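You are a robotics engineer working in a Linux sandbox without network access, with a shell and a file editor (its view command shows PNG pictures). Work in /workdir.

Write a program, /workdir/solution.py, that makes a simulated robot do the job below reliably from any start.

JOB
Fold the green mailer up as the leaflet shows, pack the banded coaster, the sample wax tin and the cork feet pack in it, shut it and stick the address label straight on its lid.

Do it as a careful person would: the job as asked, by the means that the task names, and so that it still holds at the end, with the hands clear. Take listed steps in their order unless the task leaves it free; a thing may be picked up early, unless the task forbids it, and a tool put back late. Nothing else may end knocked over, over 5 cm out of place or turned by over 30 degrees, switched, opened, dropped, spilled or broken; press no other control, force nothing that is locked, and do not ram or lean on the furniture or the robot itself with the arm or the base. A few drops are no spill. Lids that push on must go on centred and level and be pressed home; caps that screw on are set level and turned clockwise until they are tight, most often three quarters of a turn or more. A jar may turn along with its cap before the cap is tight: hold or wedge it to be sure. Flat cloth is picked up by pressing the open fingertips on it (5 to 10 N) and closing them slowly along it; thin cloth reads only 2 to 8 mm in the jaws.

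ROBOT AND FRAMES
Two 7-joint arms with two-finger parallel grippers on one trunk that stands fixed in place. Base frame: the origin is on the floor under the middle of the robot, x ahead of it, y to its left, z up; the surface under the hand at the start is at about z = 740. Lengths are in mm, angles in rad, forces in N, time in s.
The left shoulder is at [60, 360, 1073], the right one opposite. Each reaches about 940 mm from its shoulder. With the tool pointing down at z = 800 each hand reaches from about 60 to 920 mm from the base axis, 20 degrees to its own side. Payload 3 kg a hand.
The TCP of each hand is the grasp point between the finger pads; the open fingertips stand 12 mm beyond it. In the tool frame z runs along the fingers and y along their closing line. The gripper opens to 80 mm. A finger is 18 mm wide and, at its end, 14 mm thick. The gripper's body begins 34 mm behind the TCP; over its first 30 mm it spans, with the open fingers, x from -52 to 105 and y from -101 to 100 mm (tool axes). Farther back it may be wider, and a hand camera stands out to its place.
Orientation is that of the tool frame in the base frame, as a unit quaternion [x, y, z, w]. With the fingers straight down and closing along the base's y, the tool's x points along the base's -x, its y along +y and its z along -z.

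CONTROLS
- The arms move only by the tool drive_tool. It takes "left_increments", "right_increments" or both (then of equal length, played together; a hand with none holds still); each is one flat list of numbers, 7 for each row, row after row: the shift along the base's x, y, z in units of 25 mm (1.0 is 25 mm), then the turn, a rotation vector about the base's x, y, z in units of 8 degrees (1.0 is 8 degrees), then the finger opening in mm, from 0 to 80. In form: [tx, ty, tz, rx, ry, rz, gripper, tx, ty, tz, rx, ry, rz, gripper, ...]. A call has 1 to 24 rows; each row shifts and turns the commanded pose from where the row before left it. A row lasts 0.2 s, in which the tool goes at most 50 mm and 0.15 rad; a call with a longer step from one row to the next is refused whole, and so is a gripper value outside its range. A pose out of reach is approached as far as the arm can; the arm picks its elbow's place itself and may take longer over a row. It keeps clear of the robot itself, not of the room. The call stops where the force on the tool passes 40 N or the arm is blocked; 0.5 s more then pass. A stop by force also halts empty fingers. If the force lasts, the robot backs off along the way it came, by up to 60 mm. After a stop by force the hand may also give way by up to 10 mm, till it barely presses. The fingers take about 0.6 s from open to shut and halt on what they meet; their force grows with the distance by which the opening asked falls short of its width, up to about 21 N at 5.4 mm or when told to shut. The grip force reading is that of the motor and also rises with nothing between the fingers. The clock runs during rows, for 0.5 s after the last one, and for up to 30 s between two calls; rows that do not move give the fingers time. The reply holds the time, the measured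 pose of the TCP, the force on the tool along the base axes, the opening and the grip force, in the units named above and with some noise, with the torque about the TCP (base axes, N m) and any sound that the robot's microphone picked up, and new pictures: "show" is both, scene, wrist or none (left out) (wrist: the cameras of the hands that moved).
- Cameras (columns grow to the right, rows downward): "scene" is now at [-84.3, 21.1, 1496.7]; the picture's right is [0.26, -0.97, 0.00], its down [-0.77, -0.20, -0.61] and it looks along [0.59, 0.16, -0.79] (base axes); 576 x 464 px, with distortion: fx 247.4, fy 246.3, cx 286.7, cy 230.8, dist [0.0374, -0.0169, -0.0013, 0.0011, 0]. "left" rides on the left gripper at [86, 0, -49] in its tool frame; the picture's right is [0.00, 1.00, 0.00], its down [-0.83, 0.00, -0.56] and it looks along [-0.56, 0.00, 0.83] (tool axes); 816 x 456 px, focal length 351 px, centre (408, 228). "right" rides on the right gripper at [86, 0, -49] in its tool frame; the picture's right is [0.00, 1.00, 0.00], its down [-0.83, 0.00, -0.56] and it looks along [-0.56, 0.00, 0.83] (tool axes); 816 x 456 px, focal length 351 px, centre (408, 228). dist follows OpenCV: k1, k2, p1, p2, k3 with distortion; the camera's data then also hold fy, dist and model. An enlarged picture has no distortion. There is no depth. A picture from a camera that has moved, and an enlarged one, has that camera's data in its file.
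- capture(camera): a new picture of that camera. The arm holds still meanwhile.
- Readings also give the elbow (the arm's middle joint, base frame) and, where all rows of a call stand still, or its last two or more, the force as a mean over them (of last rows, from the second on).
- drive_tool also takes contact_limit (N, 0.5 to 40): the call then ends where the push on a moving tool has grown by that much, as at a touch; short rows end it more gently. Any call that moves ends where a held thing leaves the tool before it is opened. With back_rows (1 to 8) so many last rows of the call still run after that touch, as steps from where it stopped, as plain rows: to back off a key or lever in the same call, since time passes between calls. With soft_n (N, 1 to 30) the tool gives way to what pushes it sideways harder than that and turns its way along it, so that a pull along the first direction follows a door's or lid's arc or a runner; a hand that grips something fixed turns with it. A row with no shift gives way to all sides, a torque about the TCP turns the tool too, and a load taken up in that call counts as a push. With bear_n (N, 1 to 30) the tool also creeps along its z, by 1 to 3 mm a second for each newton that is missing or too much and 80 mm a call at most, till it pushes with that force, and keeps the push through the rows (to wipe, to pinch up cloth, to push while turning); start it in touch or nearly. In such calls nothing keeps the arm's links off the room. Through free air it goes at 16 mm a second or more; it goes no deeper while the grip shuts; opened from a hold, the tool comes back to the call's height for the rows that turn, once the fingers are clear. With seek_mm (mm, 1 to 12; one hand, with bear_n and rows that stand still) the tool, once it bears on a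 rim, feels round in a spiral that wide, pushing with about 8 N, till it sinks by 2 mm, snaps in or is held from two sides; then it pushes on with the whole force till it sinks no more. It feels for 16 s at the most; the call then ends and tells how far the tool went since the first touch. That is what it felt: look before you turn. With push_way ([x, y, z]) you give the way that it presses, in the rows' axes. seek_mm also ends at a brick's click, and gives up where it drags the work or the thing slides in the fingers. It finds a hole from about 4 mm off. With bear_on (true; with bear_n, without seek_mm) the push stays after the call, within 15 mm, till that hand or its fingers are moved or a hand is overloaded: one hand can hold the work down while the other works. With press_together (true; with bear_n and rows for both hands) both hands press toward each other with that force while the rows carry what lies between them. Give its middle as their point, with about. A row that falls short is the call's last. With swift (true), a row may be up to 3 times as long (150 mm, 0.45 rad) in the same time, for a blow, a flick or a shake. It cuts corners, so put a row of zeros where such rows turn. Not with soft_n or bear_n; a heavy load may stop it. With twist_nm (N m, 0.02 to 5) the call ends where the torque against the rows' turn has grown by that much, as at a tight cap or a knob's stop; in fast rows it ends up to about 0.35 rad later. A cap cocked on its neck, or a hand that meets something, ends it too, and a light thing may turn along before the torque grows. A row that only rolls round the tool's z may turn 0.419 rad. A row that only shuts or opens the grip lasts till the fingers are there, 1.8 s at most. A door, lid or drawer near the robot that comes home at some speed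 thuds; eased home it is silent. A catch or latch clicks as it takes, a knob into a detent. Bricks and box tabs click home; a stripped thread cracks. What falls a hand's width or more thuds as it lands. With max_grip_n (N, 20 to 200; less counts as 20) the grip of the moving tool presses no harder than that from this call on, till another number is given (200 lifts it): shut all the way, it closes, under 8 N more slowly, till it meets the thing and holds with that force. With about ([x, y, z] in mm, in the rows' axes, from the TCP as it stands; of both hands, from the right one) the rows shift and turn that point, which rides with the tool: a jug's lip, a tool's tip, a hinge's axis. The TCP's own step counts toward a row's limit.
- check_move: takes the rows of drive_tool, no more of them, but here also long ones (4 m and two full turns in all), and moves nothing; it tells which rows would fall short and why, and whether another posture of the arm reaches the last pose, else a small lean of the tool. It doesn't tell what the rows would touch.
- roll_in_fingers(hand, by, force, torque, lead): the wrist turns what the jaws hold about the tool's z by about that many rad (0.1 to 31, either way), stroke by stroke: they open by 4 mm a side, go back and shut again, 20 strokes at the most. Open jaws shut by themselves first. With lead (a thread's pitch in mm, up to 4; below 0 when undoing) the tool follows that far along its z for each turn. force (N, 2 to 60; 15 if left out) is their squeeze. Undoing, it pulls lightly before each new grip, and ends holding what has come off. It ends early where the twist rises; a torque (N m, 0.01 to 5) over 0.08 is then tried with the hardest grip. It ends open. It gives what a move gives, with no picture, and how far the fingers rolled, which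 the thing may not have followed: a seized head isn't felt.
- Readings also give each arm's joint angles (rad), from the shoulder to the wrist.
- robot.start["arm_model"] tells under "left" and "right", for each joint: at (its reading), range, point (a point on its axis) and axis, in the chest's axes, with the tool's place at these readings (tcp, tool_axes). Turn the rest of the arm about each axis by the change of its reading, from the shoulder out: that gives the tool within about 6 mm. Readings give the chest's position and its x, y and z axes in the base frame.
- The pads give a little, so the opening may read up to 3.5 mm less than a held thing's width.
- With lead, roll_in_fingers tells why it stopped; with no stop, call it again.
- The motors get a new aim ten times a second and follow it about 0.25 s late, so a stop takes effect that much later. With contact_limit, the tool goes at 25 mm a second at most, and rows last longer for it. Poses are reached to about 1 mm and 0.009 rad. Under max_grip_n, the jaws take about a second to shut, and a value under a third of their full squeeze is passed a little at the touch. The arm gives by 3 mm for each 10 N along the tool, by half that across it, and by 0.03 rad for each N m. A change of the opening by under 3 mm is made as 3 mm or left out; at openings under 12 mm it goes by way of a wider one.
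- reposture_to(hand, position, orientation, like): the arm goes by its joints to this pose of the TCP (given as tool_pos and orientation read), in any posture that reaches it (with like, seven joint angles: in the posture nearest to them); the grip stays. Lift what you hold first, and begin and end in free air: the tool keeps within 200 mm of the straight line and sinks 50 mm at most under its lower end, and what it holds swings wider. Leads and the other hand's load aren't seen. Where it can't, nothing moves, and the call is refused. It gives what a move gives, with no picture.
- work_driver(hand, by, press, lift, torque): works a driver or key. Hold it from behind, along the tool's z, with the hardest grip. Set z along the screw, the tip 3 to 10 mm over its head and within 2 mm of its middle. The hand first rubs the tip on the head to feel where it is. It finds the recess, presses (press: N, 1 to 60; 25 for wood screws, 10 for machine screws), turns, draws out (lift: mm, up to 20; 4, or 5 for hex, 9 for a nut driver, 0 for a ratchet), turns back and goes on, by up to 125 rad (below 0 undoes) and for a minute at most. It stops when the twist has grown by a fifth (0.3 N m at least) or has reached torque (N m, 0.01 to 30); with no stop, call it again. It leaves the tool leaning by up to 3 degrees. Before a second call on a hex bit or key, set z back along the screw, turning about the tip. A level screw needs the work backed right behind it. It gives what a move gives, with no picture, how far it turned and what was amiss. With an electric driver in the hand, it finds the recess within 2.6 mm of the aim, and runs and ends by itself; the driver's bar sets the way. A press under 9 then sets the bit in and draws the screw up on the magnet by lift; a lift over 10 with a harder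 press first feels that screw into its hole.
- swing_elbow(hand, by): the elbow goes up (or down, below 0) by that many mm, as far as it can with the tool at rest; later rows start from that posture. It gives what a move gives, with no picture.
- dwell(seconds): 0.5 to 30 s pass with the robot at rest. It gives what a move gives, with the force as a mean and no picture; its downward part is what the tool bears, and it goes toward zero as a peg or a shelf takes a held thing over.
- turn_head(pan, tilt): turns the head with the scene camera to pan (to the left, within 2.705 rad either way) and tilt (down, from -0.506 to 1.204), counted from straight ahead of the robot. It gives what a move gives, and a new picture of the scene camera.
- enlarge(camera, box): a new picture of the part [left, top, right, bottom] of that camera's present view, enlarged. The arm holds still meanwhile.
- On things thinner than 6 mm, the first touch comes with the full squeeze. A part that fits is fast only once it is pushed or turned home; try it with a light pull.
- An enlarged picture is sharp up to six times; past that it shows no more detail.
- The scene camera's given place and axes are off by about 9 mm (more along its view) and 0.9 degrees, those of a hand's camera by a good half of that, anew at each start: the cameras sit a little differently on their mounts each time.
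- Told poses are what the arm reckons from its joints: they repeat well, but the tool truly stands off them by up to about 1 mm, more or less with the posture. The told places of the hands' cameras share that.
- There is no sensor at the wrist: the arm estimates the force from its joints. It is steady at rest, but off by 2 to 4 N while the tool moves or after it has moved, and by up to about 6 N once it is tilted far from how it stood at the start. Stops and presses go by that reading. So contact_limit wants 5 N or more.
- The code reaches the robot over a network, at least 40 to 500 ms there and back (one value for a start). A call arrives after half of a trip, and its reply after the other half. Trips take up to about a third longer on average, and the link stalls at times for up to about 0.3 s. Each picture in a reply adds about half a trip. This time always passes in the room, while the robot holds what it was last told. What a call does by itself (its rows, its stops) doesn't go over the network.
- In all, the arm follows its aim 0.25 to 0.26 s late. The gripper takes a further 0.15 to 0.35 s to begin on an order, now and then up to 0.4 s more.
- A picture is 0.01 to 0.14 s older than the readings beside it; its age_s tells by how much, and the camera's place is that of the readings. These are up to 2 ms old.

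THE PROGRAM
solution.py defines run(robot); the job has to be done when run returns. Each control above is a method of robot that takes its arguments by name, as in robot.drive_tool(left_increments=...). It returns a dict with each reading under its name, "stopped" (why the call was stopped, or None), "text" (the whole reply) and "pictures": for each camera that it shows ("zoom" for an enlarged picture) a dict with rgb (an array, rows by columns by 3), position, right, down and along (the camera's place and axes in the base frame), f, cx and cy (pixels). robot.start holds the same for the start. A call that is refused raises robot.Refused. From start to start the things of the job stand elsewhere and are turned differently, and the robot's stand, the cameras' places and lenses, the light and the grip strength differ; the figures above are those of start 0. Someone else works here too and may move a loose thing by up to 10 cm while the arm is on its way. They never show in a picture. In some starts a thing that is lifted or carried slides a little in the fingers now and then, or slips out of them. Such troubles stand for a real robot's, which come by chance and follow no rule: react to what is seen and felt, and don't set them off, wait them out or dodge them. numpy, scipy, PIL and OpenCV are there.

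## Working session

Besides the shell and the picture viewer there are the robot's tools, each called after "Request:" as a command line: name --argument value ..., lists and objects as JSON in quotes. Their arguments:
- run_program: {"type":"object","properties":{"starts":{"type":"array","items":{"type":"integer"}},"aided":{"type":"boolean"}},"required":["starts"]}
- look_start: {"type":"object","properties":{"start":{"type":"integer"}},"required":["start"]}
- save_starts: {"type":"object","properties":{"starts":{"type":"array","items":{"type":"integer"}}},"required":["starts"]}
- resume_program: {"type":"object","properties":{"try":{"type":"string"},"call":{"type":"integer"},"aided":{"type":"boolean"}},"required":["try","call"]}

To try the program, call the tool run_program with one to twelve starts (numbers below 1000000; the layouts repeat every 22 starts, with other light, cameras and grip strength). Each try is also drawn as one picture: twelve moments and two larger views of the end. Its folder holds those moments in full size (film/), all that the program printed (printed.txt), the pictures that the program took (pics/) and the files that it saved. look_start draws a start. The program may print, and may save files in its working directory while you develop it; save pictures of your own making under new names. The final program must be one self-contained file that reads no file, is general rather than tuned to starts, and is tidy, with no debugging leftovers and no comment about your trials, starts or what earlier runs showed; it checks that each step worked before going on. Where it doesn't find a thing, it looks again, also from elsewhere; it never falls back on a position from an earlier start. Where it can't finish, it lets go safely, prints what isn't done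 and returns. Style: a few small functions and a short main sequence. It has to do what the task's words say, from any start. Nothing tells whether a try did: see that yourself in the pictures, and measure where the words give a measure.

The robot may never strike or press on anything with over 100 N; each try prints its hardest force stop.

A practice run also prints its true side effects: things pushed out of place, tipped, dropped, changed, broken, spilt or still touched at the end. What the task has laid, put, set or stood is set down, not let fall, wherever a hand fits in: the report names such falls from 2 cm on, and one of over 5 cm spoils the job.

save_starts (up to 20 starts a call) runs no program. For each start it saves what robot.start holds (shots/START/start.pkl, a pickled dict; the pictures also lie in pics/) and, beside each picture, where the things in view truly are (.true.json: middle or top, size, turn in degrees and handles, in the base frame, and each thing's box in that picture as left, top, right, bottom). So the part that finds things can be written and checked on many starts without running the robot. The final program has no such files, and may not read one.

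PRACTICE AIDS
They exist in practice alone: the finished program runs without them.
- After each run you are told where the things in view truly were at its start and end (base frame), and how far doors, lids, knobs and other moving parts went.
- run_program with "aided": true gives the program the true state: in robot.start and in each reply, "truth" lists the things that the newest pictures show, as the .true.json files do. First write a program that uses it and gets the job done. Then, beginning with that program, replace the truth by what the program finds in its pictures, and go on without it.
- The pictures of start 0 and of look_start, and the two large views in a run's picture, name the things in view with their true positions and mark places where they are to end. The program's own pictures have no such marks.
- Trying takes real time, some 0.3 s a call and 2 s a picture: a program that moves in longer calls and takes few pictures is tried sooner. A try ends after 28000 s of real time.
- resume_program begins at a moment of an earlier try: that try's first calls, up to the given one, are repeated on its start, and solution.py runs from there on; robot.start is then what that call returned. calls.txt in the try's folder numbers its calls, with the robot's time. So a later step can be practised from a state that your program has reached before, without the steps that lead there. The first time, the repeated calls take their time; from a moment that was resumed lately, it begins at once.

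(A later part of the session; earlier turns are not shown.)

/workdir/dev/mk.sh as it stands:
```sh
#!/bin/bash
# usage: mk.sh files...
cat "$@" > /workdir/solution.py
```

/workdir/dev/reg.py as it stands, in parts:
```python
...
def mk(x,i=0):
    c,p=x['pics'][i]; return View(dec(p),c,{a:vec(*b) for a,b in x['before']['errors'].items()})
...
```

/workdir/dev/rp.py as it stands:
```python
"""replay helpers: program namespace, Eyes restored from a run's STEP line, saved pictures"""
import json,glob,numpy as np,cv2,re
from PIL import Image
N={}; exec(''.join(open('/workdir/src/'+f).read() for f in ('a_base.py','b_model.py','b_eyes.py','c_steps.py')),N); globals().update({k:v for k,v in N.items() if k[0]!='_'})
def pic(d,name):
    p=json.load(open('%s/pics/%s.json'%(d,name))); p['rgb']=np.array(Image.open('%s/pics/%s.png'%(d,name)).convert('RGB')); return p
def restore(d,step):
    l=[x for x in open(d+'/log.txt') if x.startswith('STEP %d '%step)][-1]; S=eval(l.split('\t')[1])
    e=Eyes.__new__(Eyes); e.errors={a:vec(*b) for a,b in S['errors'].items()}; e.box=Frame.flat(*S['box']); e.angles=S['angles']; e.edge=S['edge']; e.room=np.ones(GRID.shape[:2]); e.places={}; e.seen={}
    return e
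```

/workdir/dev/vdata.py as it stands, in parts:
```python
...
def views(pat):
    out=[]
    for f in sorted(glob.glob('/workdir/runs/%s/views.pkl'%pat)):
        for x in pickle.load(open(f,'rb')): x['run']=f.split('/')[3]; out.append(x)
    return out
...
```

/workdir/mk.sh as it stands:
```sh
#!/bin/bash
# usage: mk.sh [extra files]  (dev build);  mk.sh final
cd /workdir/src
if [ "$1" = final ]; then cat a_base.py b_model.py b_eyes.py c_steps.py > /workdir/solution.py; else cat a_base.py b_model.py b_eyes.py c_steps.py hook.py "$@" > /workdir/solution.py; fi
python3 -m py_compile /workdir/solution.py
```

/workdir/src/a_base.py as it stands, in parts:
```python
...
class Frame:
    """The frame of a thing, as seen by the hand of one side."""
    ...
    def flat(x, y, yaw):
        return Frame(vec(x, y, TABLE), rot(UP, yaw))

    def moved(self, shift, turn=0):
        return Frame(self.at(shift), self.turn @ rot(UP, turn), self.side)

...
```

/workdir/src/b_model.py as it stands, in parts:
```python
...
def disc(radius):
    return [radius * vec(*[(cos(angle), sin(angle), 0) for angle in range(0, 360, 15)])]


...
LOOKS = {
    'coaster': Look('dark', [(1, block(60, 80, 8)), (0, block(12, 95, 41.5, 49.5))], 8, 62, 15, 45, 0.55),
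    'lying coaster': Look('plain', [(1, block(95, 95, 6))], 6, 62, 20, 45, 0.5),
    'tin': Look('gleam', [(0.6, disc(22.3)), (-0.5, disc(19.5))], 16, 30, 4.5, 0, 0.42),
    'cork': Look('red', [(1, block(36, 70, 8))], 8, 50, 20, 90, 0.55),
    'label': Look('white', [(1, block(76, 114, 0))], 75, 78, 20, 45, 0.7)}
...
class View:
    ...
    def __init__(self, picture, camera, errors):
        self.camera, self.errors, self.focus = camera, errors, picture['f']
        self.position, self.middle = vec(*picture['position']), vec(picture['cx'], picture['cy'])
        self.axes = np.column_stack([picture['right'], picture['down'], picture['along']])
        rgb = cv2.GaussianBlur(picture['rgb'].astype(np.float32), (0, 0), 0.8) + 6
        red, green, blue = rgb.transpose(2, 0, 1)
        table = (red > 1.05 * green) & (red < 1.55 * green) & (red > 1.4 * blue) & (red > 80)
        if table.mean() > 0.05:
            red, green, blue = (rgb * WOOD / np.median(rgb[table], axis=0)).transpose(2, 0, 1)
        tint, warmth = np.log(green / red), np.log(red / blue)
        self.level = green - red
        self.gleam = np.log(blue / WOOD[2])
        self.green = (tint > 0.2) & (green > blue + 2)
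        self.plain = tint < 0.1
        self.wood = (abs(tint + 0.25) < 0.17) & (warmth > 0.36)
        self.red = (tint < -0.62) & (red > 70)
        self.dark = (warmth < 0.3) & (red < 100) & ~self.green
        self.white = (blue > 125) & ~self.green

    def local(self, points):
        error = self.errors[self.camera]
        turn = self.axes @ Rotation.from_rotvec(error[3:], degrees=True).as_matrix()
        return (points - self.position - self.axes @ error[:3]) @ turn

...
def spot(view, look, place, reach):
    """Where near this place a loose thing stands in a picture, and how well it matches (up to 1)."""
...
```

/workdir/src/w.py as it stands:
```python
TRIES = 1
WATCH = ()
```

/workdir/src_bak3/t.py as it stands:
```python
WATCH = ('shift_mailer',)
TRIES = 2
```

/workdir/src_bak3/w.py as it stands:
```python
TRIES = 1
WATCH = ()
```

```bash
cd /workdir/dev; sed -i 's/(red < 100)/(red < 92)/' ../src/b_model.py; cat > /tmp/t4.py <<'E'
import sys; sys.path.insert(0,'/workdir/dev')
from reg import *
V=views('132_*')+views('131_*')
L=[x for x in V if x['fn']=='lies_inside']
def sc(x,look):
    v=mk(x); box=Frame.flat(*x['before']['box']); best=0
    for level in (3,15):
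        f,s=spot(v,look,box.moved((0,0,level)),75)
        if (abs(box.local(f.origin)[:2])<(85,50)).all(): best=max(best,s)
    return best
neg=[x for x in L if x['args'][0]=='lying coaster']; pos=[x for x in L if x['args'][0]=='cork']
T=LOOKS['tin']
for name,look in dict(now=T,s23=T._replace(size=23),s23b=T._replace(size=23,blur=3),b8=T._replace(size=23,blur=8),b8s=T._replace(size=22,blur=15),
   ring=T._replace(layers=[(0.6,disc(22.3)),(-0.9,disc(19.5))],size=24,blur=6), ring2=T._replace(layers=[(0.3,disc(22.3)),(-0.9,disc(19.5))],size=25,blur=5)).items():
    p=sorted(sc(x,look) for x in pos); n=sorted(sc(x,look) for x in neg)
    print(name,'pos',np.array(p[:6]),'med %.2f'%np.median(p),'neg',np.array(n[-5:]))
    r=[spot(mk(x),look,Frame.flat(*x['args'][1]),20)[1] for x in V if x['fn']=='refine' and x['args'][0]=='tin']; print('   refine',np.array(sorted(r)[:5]))
print('cork neg',np.array(sorted(sc(x,LOOKS['cork']) for x in L if x['args'][0]!='cork')[-6:]),'pos',np.array(sorted(sc(x,LOOKS['cork']) for x in pos)[:6]))
E
time python3 /tmp/t4.py
```

```text
now pos [0.58 0.58 0.59 0.59 0.6  0.6 ] med 0.60 neg [0.19 0.19 0.19 0.2  0.2 ]
   refine [0.58 0.71 0.71 0.71 0.72]
s23 pos [0.67 0.7  0.71 0.71 0.72 0.72] med 0.72 neg [0.22 0.23 0.23 0.23 0.23]
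   refine [0.62 0.73 0.73 0.73 0.74]
s23b pos [0.65 0.68 0.69 0.69 0.7  0.7 ] med 0.70 neg [0.17 0.18 0.18 0.19 0.2 ]
   refine [0.56 0.71 0.72 0.72 0.73]
b8 pos [0.69 0.71 0.71 0.73 0.73 0.73] med 0.73 neg [0.31 0.31 0.31 0.32 0.32]
   refine [0.64 0.65 0.65 0.65 0.72]
b8s pos [0.69 0.7  0.71 0.71 0.72 0.72] med 0.73 neg [0.42 0.43 0.43 0.44 0.44]
   refine [0.51 0.52 0.52 0.65 0.65]
ring pos [0.66 0.67 0.67 0.67 0.7  0.7 ] med 0.70 neg [0.28 0.28 0.28 0.28 0.28]
   refine [0.64 0.64 0.65 0.68 0.69]
ring2 pos [0.62 0.63 0.63 0.63 0.65 0.67] med 0.68 neg [0.27 0.28 0.28 0.28 0.29]
   refine [0.6  0.6  0.61 0.64 0.66]
cork neg [0 0 0 0 0 0] pos [0.71 0.71 0.71 0.71 0.73 0.73]
real	0m31.456s
user	0m28.012s
sys	0m3.076s
```

```bash
cd /workdir; echo 'TRIES = 3' > src/t.py; ./mk.sh w.py t.py
```

```text
(no output)
```

Request:
run_program --starts '[111,112,117,118,119]' --aided true

```text
start 111: the program ran to its end; ended at 884 s after 486 calls; force stops 0; side effects: none; picture: runs/133_start111/film.png
truly, at the start (base frame, mm): green mailer middle [410.0, 85.0, 741.0], turned -99.0 degrees; banded coaster middle [322.0, 318.0, 791.0], turned -90.0 degrees; green mailer inside top [414.0, 84.0, 743.0], turned -99.0 degrees; sample wax tin middle [341.0, 425.0, 748.0], turned -175.0 degrees; cork feet pack middle [503.0, 432.0, 748.0], turned 126.0 degrees; address label middle [426.0, -325.0, 815.0], turned -77.0 degrees; green mailer lid middle [601.0, 55.0, 741.0], turned to -0.0 degrees (shut 90.0, open 0.0); green mailer right lid wing middle [584.0, -61.0, 741.0], turned to 0.0 degrees (shut 90.0, open 0.0); green mailer tuck flap middle [693.0, 40.0, 741.0], turned to -0.0 degrees (shut 90.0, open 0.0); green mailer back wall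 middle [507.0, 70.0, 741.0], turned to -0.0 degrees (shut 90.0, open 0.0); green mailer right back ear middle [485.0, -57.0, 741.0], turned to 0.0 degrees (shut 90.0, open 0.0); green mailer left inner wall middle [443.0, 292.0, 741.0], turned to 0.0 degrees (shut 90.0, open 0.0); green mailer left lid wing middle [620.0, 170.0, 741.0], turned to 0.0 degrees (shut 90.0, open 0.0); coaster stand middle [322.0, 318.0, 748.0], turned -80.0 degrees; green mailer left wall top middle [437.0, 257.0, 741.0], turned to 0.0 degrees (shut 90.0, open 0.0); green mailer left back ear middle [525.0, 197.0, 741.0], turned to 0.0 degrees (shut 90.0, open 0.0)
truly, at the end (base frame, mm): green mailer middle [524.0, 71.0, 741.0], turned -89.0 degrees; banded coaster middle [524.0, 31.0, 749.0], turned -89.0 degrees; sample wax tin middle [530.0, 43.0, 763.0], turned 34.0 degrees; address label middle [525.0, 69.0, 808.0], turned -89.0 degrees; small gauge middle [457.0, 748.0, 768.0], turned -90.0 degrees; label feeder middle [451.0, -319.0, 777.0], turned -77.0 degrees; coaster stand middle [322.0, 318.0, 748.0], turned -80.0 degrees
truly, parts that move: green mailer lid turns from 90 (shut) to 0 (open) degrees: -0 at the start, -10.7 to 91.4 on the way, 91.4 at the end; green mailer right lid wing turns from 90 (shut) to 0 (open) degrees: 0 at the start, -1.5 to 159.3 on the way, 92.8 at the end; green mailer tuck flap turns from 90 (shut) to 0 (open) degrees: -0 at the start, -0.1 to 112.7 on the way, 88.2 at the end; green mailer back wall turns from 90 (shut) to 0 (open) degrees: -0 at the start, -0 to 136.7 on the way, 90.7 at the end; green mailer right back ear turns from 90 (shut) to 0 (open) degrees: 0 at the start, 0 to 155.5 on the way, 89.6 at the end; green mailer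 left inner wall turns from 90 (shut) to 0 (open) degrees: 0 at the start, 0 to 106.1 on the way, 90.1 at the end; green mailer left lid wing turns from 90 (shut) to 0 (open) degrees: 0 at the start, -0.9 to 162.8 on the way, 94.6 at the end; green mailer left wall top turns from 90 (shut) to 0 (open) degrees: 0 at the start, 0 to 98.1 on the way, 89.3 at the end

start 112: the program ran to its end; ended at 1011 s after 447 calls; force stops 0; side effects: none; picture: runs/133_start112/film.png
truly, at the start (base frame, mm): green mailer middle [491.0, 54.0, 741.0], turned -98.0 degrees; banded coaster middle [525.0, 348.0, 791.0], turned -90.0 degrees; green mailer inside top [495.0, 53.0, 743.0], turned -98.0 degrees; sample wax tin middle [662.0, 256.0, 748.0], turned -100.0 degrees; cork feet pack middle [572.0, 501.0, 748.0], turned 42.0 degrees; address label middle [445.0, -299.0, 815.0], turned -97.0 degrees; green mailer right outer wall middle [471.0, -82.0, 741.0], turned to 0.0 degrees (shut 90.0, open 0.0); green mailer right wall top middle [466.0, -118.0, 741.0], turned to 0.0 degrees (shut 90.0, open 0.0); green mailer right back ear middle [568.0, -87.0, 741.0], turned to 0.0 degrees (shut 90.0, open 0.0); green mailer right inner wall middle [461.0, -154.0, 741.0], turned to 0.0 degrees (shut 90.0, open 0.0); green mailer right front ear middle [377.0, -60.0, 741.0], turned to -0.0 degrees (shut 90.0, open 0.0); coaster stand middle [525.0, 348.0, 748.0], turned -113.0 degrees; green mailer back wall middle [587.0, 40.0, 741.0], turned to -0.0 degrees (shut 90.0, open 0.0); green mailer front wall middle [394.0, 67.0, 741.0], turned to 0.0 degrees (shut 90.0, open 0.0); green mailer left inner wall middle [520.0, 262.0, 741.0], turned to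 0.0 degrees (shut 90.0, open 0.0); green mailer right lid wing middle [667.0, -89.0, 741.0], turned to 0.0 degrees (shut 90.0, open 0.0)
truly, at the end (base frame, mm): green mailer middle [489.0, 17.0, 741.0], turned -89.0 degrees; banded coaster middle [489.0, -24.0, 749.0], turned -88.0 degrees; green mailer inside top [493.0, 17.0, 743.0], turned -89.0 degrees; sample wax tin middle [502.0, -11.0, 763.0], turned -34.0 degrees; address label middle [490.0, 17.0, 815.0], turned -89.0 degrees; rod pad middle [397.0, 750.0, 759.0], turned -90.0 degrees
truly, parts that move: green mailer right outer wall turns from 90 (shut) to 0 (open) degrees: 0 at the start, -1.6 to 90.4 on the way, 89.6 at the end; green mailer right wall top turns from 90 (shut) to 0 (open) degrees: 0 at the start, 0 to 89.4 on the way, 85.7 at the end; green mailer right back ear turns from 90 (shut) to 0 (open) degrees: 0 at the start, 0 to 155.3 on the way, 89.6 at the end; green mailer right inner wall turns from 90 (shut) to 0 (open) degrees: 0 at the start, 0 to 128.9 on the way, 93.6 at the end; green mailer right front ear turns from 90 (shut) to 0 (open) degrees: -0 at the start, -0 to 149.1 on the way, 89.6 at the end; green mailer back wall turns from 90 (shut) to 0 (open) degrees: -0 at the start, -0 to 136.5 on the way, 91.1 at the end; green mailer front wall turns from 90 (shut) to 0 (open) degrees: 0 at the start, -24.6 to 116.9 on the way, 89.5 at the end; green mailer left inner wall turns from 90 (shut) to 0 (open) degrees: 0 at the start, 0 to 106.8 on the way, 91 at the end

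start 117: the program ran to its end; ended at 136 s after 88 calls; force stops 1, the hardest at 40 N; side effects: none; picture: runs/133_start117/film.png
truly, at the start (base frame, mm): green mailer middle [489.0, 59.0, 741.0], turned -64.0 degrees; banded coaster middle [512.0, 380.0, 791.0], turned -90.0 degrees; green mailer inside top [492.0, 61.0, 743.0], turned -64.0 degrees; sample wax tin middle [748.0, 360.0, 748.0], turned -171.0 degrees; cork feet pack middle [472.0, 540.0, 748.0], turned 27.0 degrees; address label middle [499.0, -302.0, 815.0], turned -59.0 degrees; coaster stand middle [512.0, 380.0, 748.0], turned -91.0 degrees; green mailer left inner wall middle [395.0, 247.0, 741.0], turned to 0.0 degrees (shut 90.0, open 0.0); green mailer left wall top middle [411.0, 214.0, 741.0], turned to 0.0 degrees (shut 90.0, open 0.0); green mailer left back ear middle [517.0, 217.0, 741.0], turned to 0.0 degrees (shut 90.0, open 0.0); green mailer left outer wall middle [428.0, 181.0, 741.0], turned to 0.0 degrees (shut 90.0, open 0.0); green mailer right front ear middle [460.0, -99.0, 741.0], turned to -0.0 degrees (shut 90.0, open 0.0); green mailer left lid wing middle [611.0, 250.0, 741.0], turned to 0.0 degrees (shut 90.0, open 0.0); green mailer right outer wall middle [550.0, -64.0, 741.0], turned to 0.0 degrees (shut 90.0, open 0.0); green mailer right wall top middle [566.0, -97.0, 741.0], turned to 0.0 degrees (shut 90.0, open 0.0); green mailer front wall middle [401.0, 15.0, 741.0], turned to 0.0 degrees (shut 90.0, open 0.0)
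truly, at the end (base frame, mm): green mailer middle [493.0, 60.0, 756.0], turned -63.0 degrees; banded coaster middle [512.0, 380.0, 791.0], turned -90.0 degrees; green mailer inside top [497.0, 62.0, 756.0], turned -63.0 degrees; sample wax tin middle [748.0, 360.0, 748.0], turned -171.0 degrees; cork feet pack middle [472.0, 540.0, 748.0], turned 27.0 degrees; address label middle [499.0, -302.0, 815.0], turned -59.0 degrees; rod pad middle [397.0, 800.0, 759.0], turned -90.0 degrees
truly, parts that move: green mailer left inner wall turns from 90 (shut) to 0 (open) degrees: 0 at the start, 0 to 0 on the way, 0 at the end; green mailer left wall top turns from 90 (shut) to 0 (open) degrees: 0 at the start, 0 to 0 on the way, -0 at the end; green mailer left back ear turns from 90 (shut) to 0 (open) degrees: 0 at the start, 0 to 0.1 on the way, 0.1 at the end; green mailer left outer wall turns from 90 (shut) to 0 (open) degrees: 0 at the start, 0 to 1.2 on the way, 0.4 at the end; green mailer right front ear turns from 90 (shut) to 0 (open) degrees: -0 at the start, -0 to -0 on the way, -0 at the end; green mailer left lid wing turns from 90 (shut) to 0 (open) degrees: 0 at the start, 0 to 0.2 on the way, 0.2 at the end; green mailer right outer wall turns from 90 (shut) to 0 (open) degrees: 0 at the start, 0 to 1.2 on the way, 0.4 at the end; green mailer right wall top turns from 90 (shut) to 0 (open) degrees: 0 at the start, 0 to 0 on the way, -0 at the end

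start 118: the program ran to its end; ended at 906 s after 442 calls; force stops 0; side effects: none; picture: runs/133_start118/film.png
truly, at the start (base frame, mm): green mailer middle [521.0, -12.0, 741.0], turned -75.0 degrees; banded coaster middle [477.0, 284.0, 791.0], turned 0.0 degrees; green mailer inside top [524.0, -10.0, 743.0], turned -75.0 degrees; sample wax tin middle [613.0, 237.0, 748.0], turned -112.0 degrees; cork feet pack middle [812.0, 240.0, 748.0], turned 109.0 degrees; address label middle [443.0, -394.0, 815.0], turned -124.0 degrees; green mailer left inner wall middle [464.0, 191.0, 741.0], turned to 0.0 degrees (shut 90.0, open 0.0); green mailer left wall top middle [474.0, 156.0, 741.0], turned to 0.0 degrees (shut 90.0, open 0.0); coaster stand middle [477.0, 284.0, 748.0], turned -102.0 degrees; green mailer right back ear middle [648.0, -110.0, 741.0], turned to 0.0 degrees (shut 90.0, open 0.0); green mailer left outer wall middle [484.0, 121.0, 741.0], turned to 0.0 degrees (shut 90.0, open 0.0); green mailer right wall top middle [567.0, -179.0, 741.0], turned to 0.0 degrees (shut 90.0, open 0.0); green mailer right outer wall middle [557.0, -144.0, 741.0], turned to 0.0 degrees (shut 90.0, open 0.0); green mailer left back ear middle [579.0, 138.0, 741.0], turned to 0.0 degrees (shut 90.0, open 0.0); green mailer right inner wall middle [577.0, -214.0, 741.0], turned to 0.0 degrees (shut 90.0, open 0.0); green mailer right lid wing middle [739.0, -73.0, 741.0], turned to 0.0 degrees (shut 90.0, open 0.0)
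truly, at the end (base frame, mm): green mailer middle [495.0, -28.0, 741.0], turned -89.0 degrees; banded coaster middle [491.0, -67.0, 749.0], turned -89.0 degrees; green mailer inside top [499.0, -28.0, 743.0], turned -89.0 degrees; sample wax tin middle [500.0, -55.0, 763.0], turned -49.0 degrees; cork feet pack middle [459.0, -56.0, 763.0], turned 91.0 degrees; address label middle [497.0, -28.0, 808.0], turned -88.0 degrees; rod pad middle [397.0, 700.0, 759.0], turned -90.0 degrees; label feeder middle [464.0, -409.0, 777.0], turned -123.0 degrees; small gauge middle [557.0, 698.0, 768.0], turned -90.0 degrees
truly, parts that move: green mailer left inner wall turns from 90 (shut) to 0 (open) degrees: 0 at the start, 0 to 105.3 on the way, 89.7 at the end; green mailer left wall top turns from 90 (shut) to 0 (open) degrees: 0 at the start, -0.1 to 98.4 on the way, 89.7 at the end; green mailer right back ear turns from 90 (shut) to 0 (open) degrees: 0 at the start, 0 to 155.3 on the way, 89.6 at the end; green mailer left outer wall turns from 90 (shut) to 0 (open) degrees: 0 at the start, 0 to 90 on the way, 89.6 at the end; green mailer right wall top turns from 90 (shut) to 0 (open) degrees: 0 at the start, 0 to 88.4 on the way, 85.3 at the end; green mailer right outer wall turns from 90 (shut) to 0 (open) degrees: 0 at the start, -1.4 to 90.5 on the way, 89.6 at the end; green mailer left back ear turns from 90 (shut) to 0 (open) degrees: 0 at the start, 0 to 154.3 on the way, 89.6 at the end; green mailer right inner wall turns from 90 (shut) to 0 (open) degrees: 0 at the start, 0 to 132 on the way, 94.1 at the end

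start 119: the program ran to its end; ended at 869 s after 475 calls; force stops 0; side effects: none; picture: runs/133_start119/film.png
truly, at the start (base frame, mm): green mailer middle [404.0, 36.0, 741.0], turned -80.0 degrees; banded coaster middle [400.0, 398.0, 791.0], turned -90.0 degrees; green mailer inside top [408.0, 37.0, 743.0], turned -80.0 degrees; sample wax tin middle [706.0, 224.0, 748.0], turned 0.0 degrees; cork feet pack middle [719.0, 389.0, 748.0], turned 110.0 degrees; address label middle [516.0, -325.0, 815.0], turned -77.0 degrees; green mailer right lid wing middle [615.0, -45.0, 741.0], turned to 0.0 degrees (shut 90.0, open 0.0); coaster stand middle [400.0, 398.0, 748.0], turned -97.0 degrees; mailer leaflet middle [732.0, -348.0, 873.0], turned -90.0 degrees; green mailer right back ear middle [521.0, -74.0, 741.0], turned to 0.0 degrees (shut 90.0, open 0.0); green mailer left lid wing middle [575.0, 185.0, 741.0], turned to 0.0 degrees (shut 90.0, open 0.0); green mailer left back ear middle [476.0, 180.0, 741.0], turned to 0.0 degrees (shut 90.0, open 0.0); label feeder middle [541.0, -319.0, 777.0], turned -77.0 degrees; green mailer left inner wall middle [367.0, 243.0, 741.0], turned to 0.0 degrees (shut 90.0, open 0.0); green mailer left wall top middle [374.0, 208.0, 741.0], turned to 0.0 degrees (shut 90.0, open 0.0); green mailer right inner wall middle [440.0, -171.0, 741.0], turned to 0.0 degrees (shut 90.0, open 0.0)
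truly, at the end (base frame, mm): green mailer middle [494.0, 0.0, 741.0], turned -89.0 degrees; banded coaster middle [490.0, -38.0, 749.0], turned -89.0 degrees; green mailer inside top [498.0, 0.0, 743.0], turned -89.0 degrees; sample wax tin middle [504.0, -27.0, 763.0], turned -58.0 degrees; cork feet pack middle [491.0, 61.0, 751.0], turned -178.0 degrees; address label middle [493.0, -1.0, 808.0], turned -88.0 degrees; coaster stand middle [400.0, 398.0, 748.0], turned -97.0 degrees; small gauge middle [507.0, 748.0, 768.0], turned -90.0 degrees
truly, parts that move: green mailer right lid wing turns from 90 (shut) to 0 (open) degrees: 0 at the start, -1.4 to 161.6 on the way, 94.2 at the end; green mailer right back ear turns from 90 (shut) to 0 (open) degrees: 0 at the start, 0 to 154.9 on the way, 89.6 at the end; green mailer left lid wing turns from 90 (shut) to 0 (open) degrees: 0 at the start, -1 to 159.4 on the way, 93.7 at the end; green mailer left back ear turns from 90 (shut) to 0 (open) degrees: 0 at the start, 0 to 154.2 on the way, 89.6 at the end; green mailer left inner wall turns from 90 (shut) to 0 (open) degrees: 0 at the start, -0.2 to 104.2 on the way, 89.6 at the end; green mailer left wall top turns from 90 (shut) to 0 (open) degrees: 0 at the start, -0.3 to 98.5 on the way, 89.8 at the end; green mailer right inner wall turns from 90 (shut) to 0 (open) degrees: 0 at the start, 0 to 117.8 on the way, 92.4 at the end; green mailer lid turns from 90 (shut) to 0 (open) degrees: -0 at the start, -8.8 to 91.5 on the way, 91.5 at the end
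```

```bash
cd /workdir; for s in 117; do d=runs/133_start$s; echo $d; cat $d/log.txt | cut -f1 | cut -c1-220 | tail -75; done
```

```text
runs/133_start117
STEP 0 call 6 t=14 survey 
~8 survey:13  L [ 2 -1  2] 80.0 R [0 0 0] 80.0 
~9 survey:13  L [ 2 -3  2] 80.0 R [0 0 1] 80.0 
~10 survey:15  L [ 2 -3  2] 80.0 R [0 0 1] 80.0 
~12 survey:15  L [1 0 1] 80.0 R [0 0 1] 80.0 
~14 survey:15  L [ 1 -1  1] 80.0 R [-1  1  1] 80.0 
~16 survey:15  L [ 2 -1  1] 80.0 R [0 0 0] 80.0 
~18 survey:17  L [ 3 -2  0] 80.0 R [ 0  0 -1] 80.0 
~19 survey:17  L [3 0 2] 80.0 R [ 0 -1 -1] 80.0 
~20 survey:13  L [2 0 1] 80.0 R [ 0 -1  0] 80.0 
~21 survey:13  L [2 0 2] 80.0 R [1 0 1] 80.0 
~22 survey:15  L [2 0 2] 80.0 R [1 1 0] 80.0 
~24 survey:15  L [ 1 -1  1] 80.0 R [ 0  0 -1] 80.0 
~26 survey:15  L [ 2 -1  0] 80.0 R [-2 -1  0] 80.0 
~28 survey:15  L [ 1 -1 -1] 80.0 R [ 2 -1 -1] 80.0 
~30 survey:17  L [ 2 -1  0] 80.0 R [ 0 -1 -1] 80.0 
~31 survey:17  L [ 2 -1  0] 80.0 R [0 1 0] 80.0 
@31 survey locate at [481.02, 68.1, -63.77] err [-11.7  -3.2   0.2] mis 1  
STEP 1 call 32 t=54 raise_walls 
@33 raise_walls find coaster [510.5 378.8] -91 score [0.61]
@34 raise_walls find tin [748.5 360. ] -90 err [0.5 0. ] -9.0 score [0.57]
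@35 raise_walls find cork [473.  540.6] -62 err [1.  0.6] 1.0 score [0.75]
~37 raise_walls:3  L [2 3 1] 80.0 R [0 1 0] 80.0 
~38 raise_walls:3  L [1 2 1] 0.0 R [ 1  0 -1] 80.0 
~39 raise_walls:4  L [1 1 0] 0.0 R [0 0 0] 80.0 
~40 raise_walls:4  L [1 2 0] 0.0 R [ 0 -1  0] 70.0 
@40 raise_walls locate at [487.69, 58.49, -63.66] err [-0.4 -1.  -0.1] mis 0  
~44 raise_walls/lift_front:2  L [1 2 0] 0.0 R [0 0 0] 70.0 
~45 raise_walls/lift_front:2  L [2 1 0] 0.0 R [0 0 0] 70.0 
~46 raise_walls/lift_front:2  L [-5 -5 27] 0.0 R [0 0 0] 70.0 
~47 raise_walls/lift_front:4  L [-4 -5 27] 0.0 R [0 0 1] 70.0 
~48 raise_walls/lift_front:4  L [-4 -5 26] 0.0 R [ 0 -1  1] 70.0 
~49 raise_walls/lift_front:4  L [-4 -4 26] 0.0 R [ 0 -1  5] 70.1 
~50 raise_walls/lift_front:4  L [-4 -4 26] 0.0 R [ 2 -4  4] 70.6 
~51 raise_walls/lift_front:4  L [-4 -4 26] 0.0 R [ 3 -7  4] 70.9 
~52 raise_walls/lift_front:4  L [-4 -4 26] 0.0 R [ 3 -9  4] 71.2 
~53 raise_walls/lift_front:4  L [-4 -3 26] 0.0 R [ 3 -9  5] 71.3 
~54 raise_walls/lift_front:4  L [-3 -2 26] 0.0 R [  2 -12   4] 71.5 
~55 raise_walls/lift_front:4  L [-2  3 26] 0.0 R [  3 -12   3] 71.8 
~56 raise_walls/lift_front:4  L [-2  3 26] 0.0 R [0 0 0] 70.0 
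~57 raise_walls/lift_front:5  L [-2  3 27] 0.0 R [-1 -1  1] 70.0 
~58 raise_walls/lift_front:5  L [-2  3 27] 0.0 R [0 0 0] 70.0 
~59 raise_walls/lift_front:5  L [-1  3 27] 0.0 R [ 1 -2  0] 70.0 
~60 raise_walls/lift_front:5  L [-1  3 27] 0.0 R [ 1 -1  1] 70.0 
~61 raise_walls/lift_front:5  L [-1  3 27] 0.0 R [ 1 -2  0] 70.0 
~62 raise_walls/lift_front:5  L [-1  3 27] 0.0 R [ 1 -2  0] 70.0 
~63 raise_walls/lift_front:5  L [-1  3 27] 0.0 R [ 1 -1  0] 70.0 
~64 raise_walls/lift_front:5  L [-2  2 27] 0.0 R [ 2 -3  0] 70.2 
~65 raise_walls/lift_front:5  L [-1  3 26] 0.0 R [ 0 -6  0] 70.6 
~66 raise_walls/lift_front:5  L [-2  3 26] 0.0 R [ 0 -5 -1] 70.3 
~67 raise_walls/lift_front:5  L [-2  3 27] 0.0 R [ 1 -2 -1] 40.6 
~68 raise_walls/lift_front:5  L [-1  3 26] 0.0 R [ 3 -7  5] 2.8 
~69 raise_walls/lift_front:9  L [-1  3 26] 0.0 R [ 1 -3  3] 2.6 
~70 raise_walls/lift_front:10  L [-1  3 26] 0.0 R [1 0 2] 15.6 
~71 raise_walls/lift_front:11  L [-1  2 27] 0.0 R [-2  9  1] 4.4 
#72 NOTE raise_walls/lift_front:12 ['stopped in row 3 (left hand): the force on the tool passed its limit at 40 N (the readings are from after the stop); the commanded pose is now the measured one']
#72 raise_walls/lift_front:12 | BW=5 FW=52 | [489, 57, 747] -64.0 5 L [3 1 2] 0.0 R [0 0 1] 2.8 
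SNAG 75 a move was stopped: stopped in row 3 (left hand): the force on the tool passed its limit at 40 N (the readings are from after the stop); the commanded pose is now the measured one | BW=5 FW=52 | [489, 57, 747] -6
Trouble: a move was stopped: stopped in row 3 (left hand): the force on the tool passed its limit at 40 N (the readings are from after the stop); the commanded pose is now the measured one
~77 let_go:10  L [2 2 0] 14.2 R [ 1 -1  1] 2.8 
~78 let_go:11  L [1 2 0] 14.2 R [ 0 -1  1] 2.8 
~79 let_go:10  L [1 2 0] 14.2 R [ 0 -1 -1] 16.7 
~80 let_go:11  L [1 2 1] 14.2 R [ 1 -2 -1] 16.7 
~81 let_go:13  L [1 1 0] 14.2 R [ 0 -1  2] 16.7 
~82 let_go:13  L [1 0 0] 14.2 R [1 1 0] 16.7 
@82  locate at [491.96, 59.59, -63.43] mis 18084  
Trouble: the mailer does not look as it should
~84 let_go:13  L [1 0 0] 14.2 R [1 1 0] 16.7 
~85 let_go:13  L [1 0 0] 14.2 R [1 1 0] 16.7 
@85  locate at [492.06, 59.58, -63.43] mis 18136  
Trouble: the mailer does not look as it should
~87 let_go:13  L [1 0 0] 14.2 R [1 1 0] 16.7 
~88 let_go:13  L [1 0 0] 14.2 R [1 1 0] 16.7 
Not done: raise the front and the back wall; fold the left ears in; fold the right ears in; roll the right wall over; roll the left wall over; pack the coaster; pack the tin; pack the cork feet; fold the left wing in; fo
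END t=136 calls=88
```

```bash
cd /workdir; for s in 111 112 118 119; do d=runs/133_start$s; echo $d; grep -v '^~' $d/log.txt | cut -f1 | grep -E 'SNAG|Trouble|NOTE|REFUSED|END|shut|label' | grep -v click | cut -c1-200; done; grep -E '^@' runs/133_start112/log.txt | cut -c1-200 | tail -22
```

```text
runs/133_start111
REFUSED pack/put_flat:10 reposture_to it found no way there; nothing moved [2.37, -1.02, -1.25, 2.09, -1.04, 1.42, 1.42]
REFUSED pack/put_flat:10 reposture_to it found no way there; nothing moved [-0.78, 1.02, 1.89, 2.09, -1.04, 1.42, 1.42]
REFUSED pack/put_flat:10 reposture_to it found no way there; nothing moved [-0.87, 0.79, 1.86, 2.11, -0.86, 1.25, 1.32]
REFUSED pack/put_flat:10 reposture_to it found no way there; nothing moved [2.46, -1.24, -1.19, 2.07, -1.21, 1.61, 1.49]
#337 NOTE pack/pick:7 ["stopped in row 6 (left hand): the force on the tool changed by as much as was asked; the commanded pose now lies on the row's line, as far along as the tool got"]
SNAG 340 a move was stopped: stopped in row 6 (left hand): the force on the tool changed by as much as was asked; the commanded pose now lies on the row's line, as far along as the tool got | BW=89 LI
Trouble: a move was stopped: stopped in row 6 (left hand): the force on the tool changed by as much as was asked; the commanded pose now lies on the row's line, as far along as the tool got
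#386 NOTE crease_lid/crease_wing:7 ['stopped in row 7 (left hand): the held thing left the tool; the commanded pose is now the measured one']
STEP 11 call 428 t=763 shut 
@439 shut locate at [525.64, 71.08, -89.4] err [-0.1 -0.4 -0.4] mis 0 FW=88 BW=90 L=91 TF=89 LLW=96 RLW=93  
STEP 12 call 440 t=793 label 
@440 label/take_label find label [ 425.2 -324.7] -77 err [-0.8  0.3] -0.5 score [0.9]
@459 label locate at [523.98, 70.18, -89.23] err [ 0.8 -0.  -0.2] mis 0 FW=88 BW=89 L=91 TF=89 LLW=96 RLW=93  
END t=884 calls=482
runs/133_start112
REFUSED let_go:13 reposture_to it found no way there; nothing moved [-2.44, 1.34, 2.28, 2.5, -0.85, 1.77, -0.07]
#348 NOTE crease_lid/crease_wing:7 ['stopped in row 8 (left hand): the held thing left the tool; the commanded pose is now the measured one']
STEP 11 call 390 t=871 shut 
#394 NOTE shut/shut_lid:15 ['stopped in row 24 (right hand): the held thing left the tool; the commanded pose is now the measured one']
#394 shut/shut_lid:15 | FW=90 LFE=90 LIW=91 LLW=95 LWT=88 L=62 RIW=93 RLW=92 RWT=86 TF=112 | [506, 15, 741] -90.0 0 L [ 0 -1  0] 35.7 R [-1  1  0] 29.3 
@403 shut locate at [500.29, 15.45, -89.6] err [ 0.6 -0.7  0.4] mis 0 FW=87 BW=90 L=91 TF=89 LLW=96 RLW=92  
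STEP 12 call 404 t=906 label 
@404 label/take_label find label [ 445.5 -298.5] -97 err [0.5 0.5] 0.0 score [0.91]
@423 label locate at [500.2, 16.0, -89.55] err [-0.  -0.8  0.4] mis 0 FW=87 BW=89 L=91 TF=89 LLW=96 RLW=92  
END t=1011 calls=446
runs/133_start118
#268 NOTE pack/put_coaster:18 ["stopped in row 4 (left hand): the force on the tool changed by as much as was asked; the commanded pose now lies on the row's line, as far along as the tool got"]
#343 NOTE crease_lid/crease_wing:7 ['stopped in row 7 (left hand): the held thing left the tool; the commanded pose is now the measured one']
#367 NOTE crease_lid/crease_wing:7 ['stopped in row 7 (right hand): the held thing left the tool; the commanded pose is now the measured one']
STEP 11 call 388 t=779 shut 
@399 shut locate at [497.37, -27.68, -88.75] err [-0.3  0.4  0.2] mis 0 FW=88 BW=89 L=91 TF=89 LLW=92 RLW=92  
STEP 12 call 400 t=810 label 
@400 label/take_label find label [ 444.  -394.5] -124 err [ 1.  -0.5] 0.0 score [0.92]
@419 label locate at [495.53, -28.07, -88.71] err [0.1 0.5 0.3] mis 0 FW=88 BW=89 L=91 TF=89 LLW=92 RLW=92  
END t=906 calls=442
runs/133_start119
SNAG 131 the back ear is not folded far enough |  | [459, 27, 742] -90.0 0 L [-2  2  2] 0.0 R [0 0 0] 36.0
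Trouble: the back ear is not folded far enough
#379 NOTE crease_lid/crease_wing:7 ['stopped in row 7 (left hand): the held thing left the tool; the commanded pose is now the measured one']
STEP 11 call 421 t=755 shut 
@432 shut locate at [492.96, -0.02, -89.16] err [ 0.  -1.  -0.2] mis 0 FW=88 BW=89 L=91 TF=89 LLW=94 RLW=94  
STEP 12 call 433 t=782 label 
@433 label/take_label find label [ 515.9 -325.2] -77 err [-0.1 -0.2] -0.5 score [0.87]
@452 label locate at [492.75, -0.48, -88.88] err [ 0.5 -0.3  0.1] mis 0 FW=88 BW=89 L=91 TF=89 LLW=94 RLW=94  
END t=868 calls=475
@279 pack/is_packed locate at [478.57, 43.67, -89.94] err [ 0.3 -0.4  0.1] mis 0 FW89 BW89  
@281 pack/is_packed lies_inside lying coaster True score [0.86]
@284 pack/pick find tin [662.2 256.2] -90 err [0.2 0.2] 10.0 score [0.58]
@287 pack/pick refine tin [661.  256.2] -90 err [-1.   0.2] 10.0 score [0.74]
@296 pack/put_flat locate at [478.81, 43.76, -89.92] err [ 0.3 -0.2  0.1] mis 0 FW89 BW89  
@303 pack/is_packed locate at [478.38, 43.64, -89.95] err [ 0.4 -0.6  0. ] mis 0 FW89 BW89  
@305 pack/is_packed lies_inside tin True score [0.14, 0.42]
@308 pack/pick find cork [572.  500.5] -47 err [-0.  -0.5] 0.5 score [0.75]
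@311 pack/pick refine cork [571.8 500.3] -47 err [-0.2 -0.7] 0.5 score [0.82]
@320 pack/put_flat locate at [478.81, 43.77, -89.94] err [ 0.4 -0.2  0.1] mis 0 FW89 BW89  
@327 pack/is_packed locate at [478.27, 45.52, -89.94] err [ 0.5 -0.7  0.1] mis 0 FW89 BW89  
@329 pack/is_packed lies_inside cork True score [0.7]
@335 crease_lid/hold_front locate at [479.21, 46.6, -90.48] err [-0.5  0.2 -0.5] mis 0 FW89 BW89  
@339 crease_lid locate at [478.7, 46.08, -90.16] err [-0.  -0.3 -0.2] mis 0 FW90 BW89  
@342 crease_lid locate at [442.89, 55.73, -90.09] err [ 0.3 -0.2 -0.4] mis 0 FW90 BW89  
@359 crease_lid locate at [442.74, 54.51, -90.02] err [ 0.5 -0.3 -0. ] mis 0 FW=87 BW=89 LLW=96  
@362 crease_lid/hold_front locate at [442.9, 54.51, -89.72] err [ 0.7 -0.1  0.3] mis 0 FW90 BW89 LLW96  
@366 crease_lid locate at [442.45, 54.88, -89.74] err [ 0.3 -0.5  0.3] mis 0 FW90 BW89 LLW96 RWT87(90)  
@389 crease_lid locate at [497.8, 14.94, -90.03] err [ 0.1 -0.2 -0. ] mis 7 FW=88 BW=90 TF=54 LLW=96 RLW=92  
@403 shut locate at [500.29, 15.45, -89.6] err [ 0.6 -0.7  0.4] mis 0 FW=87 BW=90 L=91 TF=89 LLW=96 RLW=92  
@404 label/take_label find label [ 445.5 -298.5] -97 err [0.5 0.5] 0.0 score [0.91]
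@423 label locate at [500.2, 16.0, -89.55] err [-0.  -0.8  0.4] mis 0 FW=87 BW=89 L=91 TF=89 LLW=96 RLW=92  
```

View /workdir/runs/133_start112/film.png

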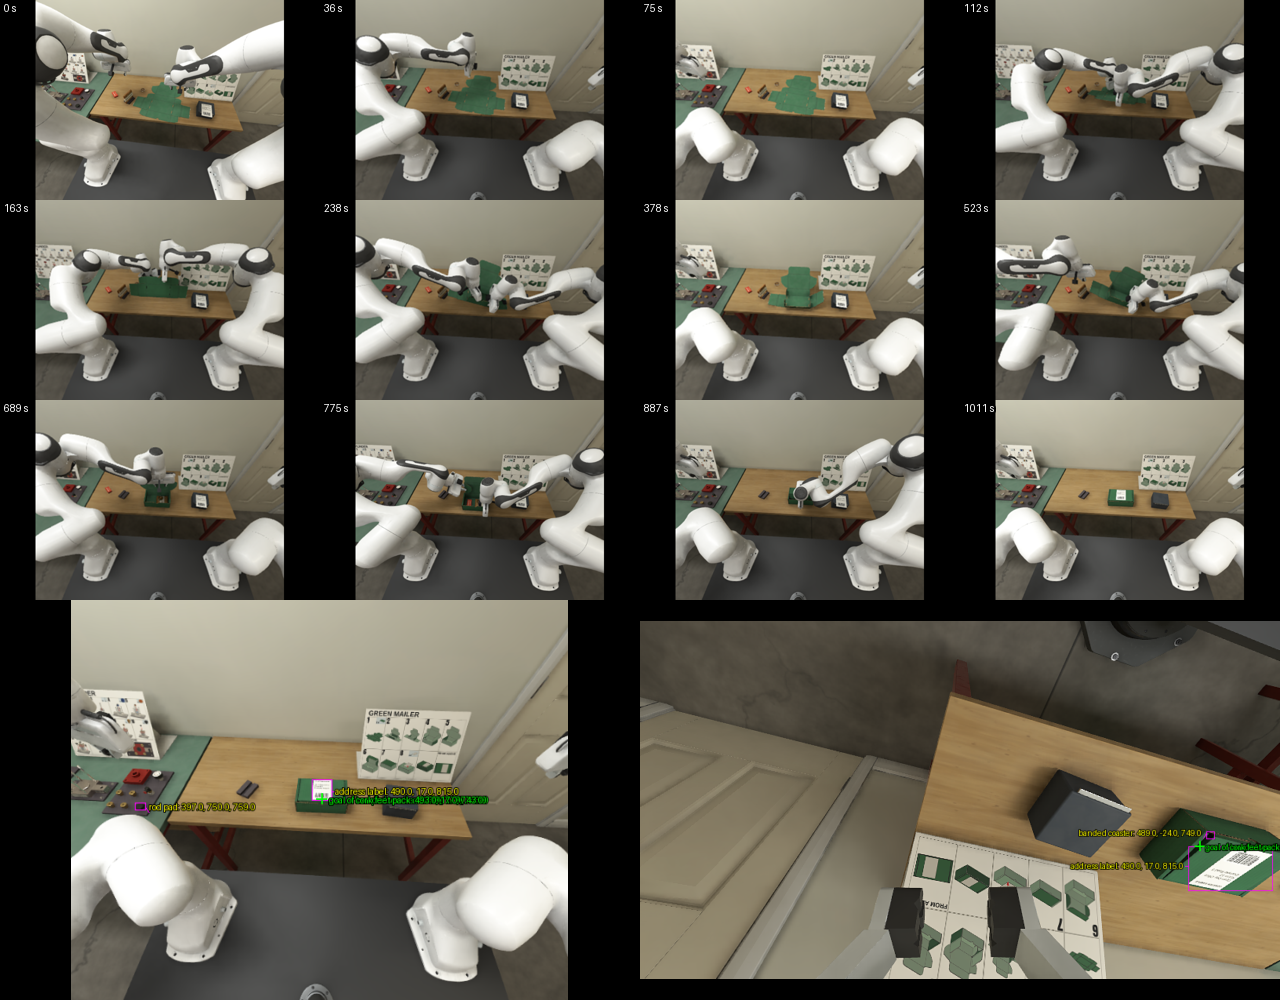

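```bash
cd /workdir; d=runs/133_start112; cut -f1 $d/log.txt | cut -c1-150 | tail -62; ls $d $d/film; tail -30 $d/calls.txt | cut -c1-260
```

```text
~387 crease_lid:17  L [-1 -1 -1] 35.7 R [ 0 -1  1] 49.9 
~388 crease_lid:18  L [-1  0 -2] 35.7 R [1 0 2] 49.9 
~389 crease_lid:18  L [ 1 -1 -1] 35.7 R [ 1 -2  2] 49.9 
@389 crease_lid locate at [497.8, 14.94, -90.03] err [ 0.1 -0.2 -0. ] mis 7 FW=88 BW=90 TF=54 LLW=96 RLW=92  
STEP 11 call 390 t=871 shut 
~391 shut/shut_lid:13  L [ 0 -1  0] 35.7 R [ 1 -1  1] 49.9 
~392 shut/shut_lid:13  L [ 0 -1  0] 35.7 R [ 2 -1  1] 59.8 
~393 shut/shut_lid:14  L [ 0 -1  0] 35.7 R [ 0 -2  4] 60.2 
#394 NOTE shut/shut_lid:15 ['stopped in row 24 (right hand): the held thing left the tool; the commanded pose is now the measured one']
#394 shut/shut_lid:15 | FW=90 LFE=90 LIW=91 LLW=95 LWT=88 L=62 RIW=93 RLW=92 RWT=86 TF=112 | [506, 15, 741] -90.0 0 L [ 0 -1  0] 35.7 R [-1  1  0] 29.
~397 shut/shut_lid:15  L [-1 -1  0] 35.7 R [-1  0 -1] 35.4 
~398 shut/shut_lid:16  L [-1 -1  0] 35.7 R [0 2 2] 59.8 
~399 shut/shut_lid:17  L [-1 -1  0] 35.7 R [ 3  0 10] 59.8 
~400 shut/shut_lid:18  L [-1 -1  0] 35.7 R [ 4  0 12] 59.7 
~401 shut/shut_lid:19  L [-1 -1  0] 35.7 R [ 0  1 -1] 59.5 
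~402 shut:2  L [-1 -1  0] 35.7 R [ 0 -1 -1] 59.5 
~403 shut:2  L [-2 -1  0] 35.7 R [ 1 -1  0] 59.5 
@403 shut locate at [500.29, 15.45, -89.6] err [ 0.6 -0.7  0.4] mis 0 FW=87 BW=90 L=91 TF=89 LLW=96 RLW=92  
STEP 12 call 404 t=906 label 
@404 label/take_label find label [ 445.5 -298.5] -97 err [0.5 0.5] 0.0 score [0.91]
~406 label/take_label:6  L [-1 -4 -2] 35.7 R [ 0 -1 -1] 59.5 
~407 label/take_label:6  L [ 1 -5 -1] 35.7 R [ 0 -1 -1] 59.5 
~408 label/take_label:7  L [ 1 -5 -1] 35.7 R [ 0  0 -1] 59.5 
~409 label/take_label:8  L [ -2 -11   9] 3.5 R [ 0  0 -2] 59.5 
~410 label/take_label:9  L [ 1 -3 -3] 0.3 R [ 0  0 -1] 59.5 
~411 label/take_label:10  L [ 1 -4 -4] 0.3 R [ 0  0 -1] 59.5 
~412 label/lay_label:9  L [ 1 -4 -2] 0.3 R [ 1  0 -1] 59.5 
~413 label/lay_label:9  L [-1 -3 -1] 0.3 R [ 0  0 -2] 59.5 
~414 label/lay_label:9  L [-1 -3  0] 0.3 R [ 0 -1 -1] 59.5 
~415 label/lay_label:10  L [-3 -8 15] 1.6 R [ 0 -1 -1] 59.5 
~416 label/lay_label:11  L [-2 -7 14] 1.8 R [ 0 -1  0] 59.5 
~417 label/lay_label:11  L [-3 -7 15] 1.8 R [ 1 -1  0] 0.0 
~418 label/lay_label:12  L [-1 -6 14] 1.8 R [ 1 -1  6] 0.0 
~419 label/lay_label:13  L [ 0 -3  0] 15.8 R [ 1 -2  6] 0.0 
~420 label/lay_label:14  L [ 1 -4 -3] 15.8 R [ 2 -1  6] 0.0 
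~421 label/lay_label:14  L [0 0 0] 15.8 R [ 1 -1  5] 0.0 
~422 label/lay_label:15  L [ 0 -1  0] 15.8 R [ 1 -1 -1] 0.0 
~423 label/lay_label:15  L [ 0 -2  0] 15.8 R [ 0 -2  0] 0.0 
@423 label locate at [500.2, 16.0, -89.55] err [-0.  -0.8  0.4] mis 0 FW=87 BW=89 L=91 TF=89 LLW=96 RLW=92  
~425 label/smooth_label:4  L [ 0 -1  0] 15.8 R [ 0 -2  0] 0.0 
~426 label/smooth_label:4  L [-1  0  0] 15.8 R [ 1 -1  1] 24.0 
~427 label/smooth_label:6  L [-1  0  0] 15.8 R [ 1 -2  0] 24.0 
~428 label/smooth_label:7  L [-1  0  0] 15.8 R [ 3 -2  8] 23.7 
~429 label/smooth_label:9  L [0 0 0] 15.8 R [1 0 1] 24.0 
~430 label/smooth_label:6  L [-1  0  1] 15.8 R [-1 -1  1] 24.0 
~431 label/smooth_label:7  L [-1  0  1] 15.8 R [ 1 -2  8] 23.8 
~432 label/smooth_label:9  L [-1  0  1] 15.8 R [ 0 -1  0] 24.0 
~433 label/smooth_label:6  L [-1  0  1] 15.8 R [1 2 9] 24.0 
~434 label/smooth_label:7  L [-1  0  1] 15.8 R [1 2 7] 24.0 
~435 label/smooth_label:9  L [-1  0  1] 15.8 R [-1 -1  0] 24.0 
~436 label/smooth_label:6  L [-1  0  0] 15.8 R [ 0 -1  7] 24.0 
~437 label/smooth_label:7  L [-1  0  0] 15.8 R [ 1 -2  8] 24.0 
~438 label/smooth_label:9  L [-1 -1  0] 15.8 R [ 0 -1  2] 24.0 
~439 label/smooth_label:6  L [-1 -1  0] 15.8 R [ 1 -1  8] 23.8 
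~440 label/smooth_label:7  L [-1 -1  0] 15.8 R [ 1 -1  8] 23.8 
~441 label/smooth_label:9  L [-1 -1  0] 15.8 R [ 1 -1  2] 24.0 
~442 label/smooth_label:6  L [-1 -1  0] 15.8 R [0 3 8] 23.7 
~443 label/smooth_label:7  L [-1 -1  0] 15.8 R [-1  4  7] 23.8 
~444 label/smooth_label:9  L [-1 -1  0] 15.8 R [-1  1  0] 23.8 
~445 label/smooth_label:10  L [-1 -1  1] 15.8 R [0 0 0] 24.0 
~446 label/smooth_label:10  L [-3 -2  0] 15.8 R [ 2 -1  0] 24.0 
END t=1011 calls=446
runs/133_start112:
calls.txt
film
film.png
log.txt
pics
printed.txt
solution.py
views.pkl
z01.png
z02.png

runs/133_start112/film:
00_0s.png
01_36s.png
02_75s.png
03_112s.png
04_163s.png
05_238s.png
06_378s.png
07_523s.png
08_689s.png
09_775s.png
10_887s.png
11_1011s.png
417 942.2 s drive_tool
418 944.7 s drive_tool
419 950.8 s drive_tool
420 953.0 s drive_tool
421 958.3 s reposture_to
422 960.5 s drive_tool
423 964.5 s reposture_to
424 965.0 s enlarge
425 970.0 s reposture_to
426 972.1 s drive_tool
427 973.5 s drive_tool
428 976.1 s drive_tool
429 977.3 s drive_tool
430 978.9 s drive_tool
431 981.5 s drive_tool
432 982.6 s drive_tool
433 984.2 s drive_tool
434 986.8 s drive_tool
435 988.0 s drive_tool
436 989.6 s drive_tool
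437 992.2 s drive_tool
438 993.5 s drive_tool
439 995.1 s drive_tool
440 997.7 s drive_tool
441 998.9 s drive_tool
442 1000.6 s drive_tool
443 1003.1 s drive_tool
444 1004.3 s drive_tool
445 1006.5 s drive_tool
446 1010.6 s reposture_to
```

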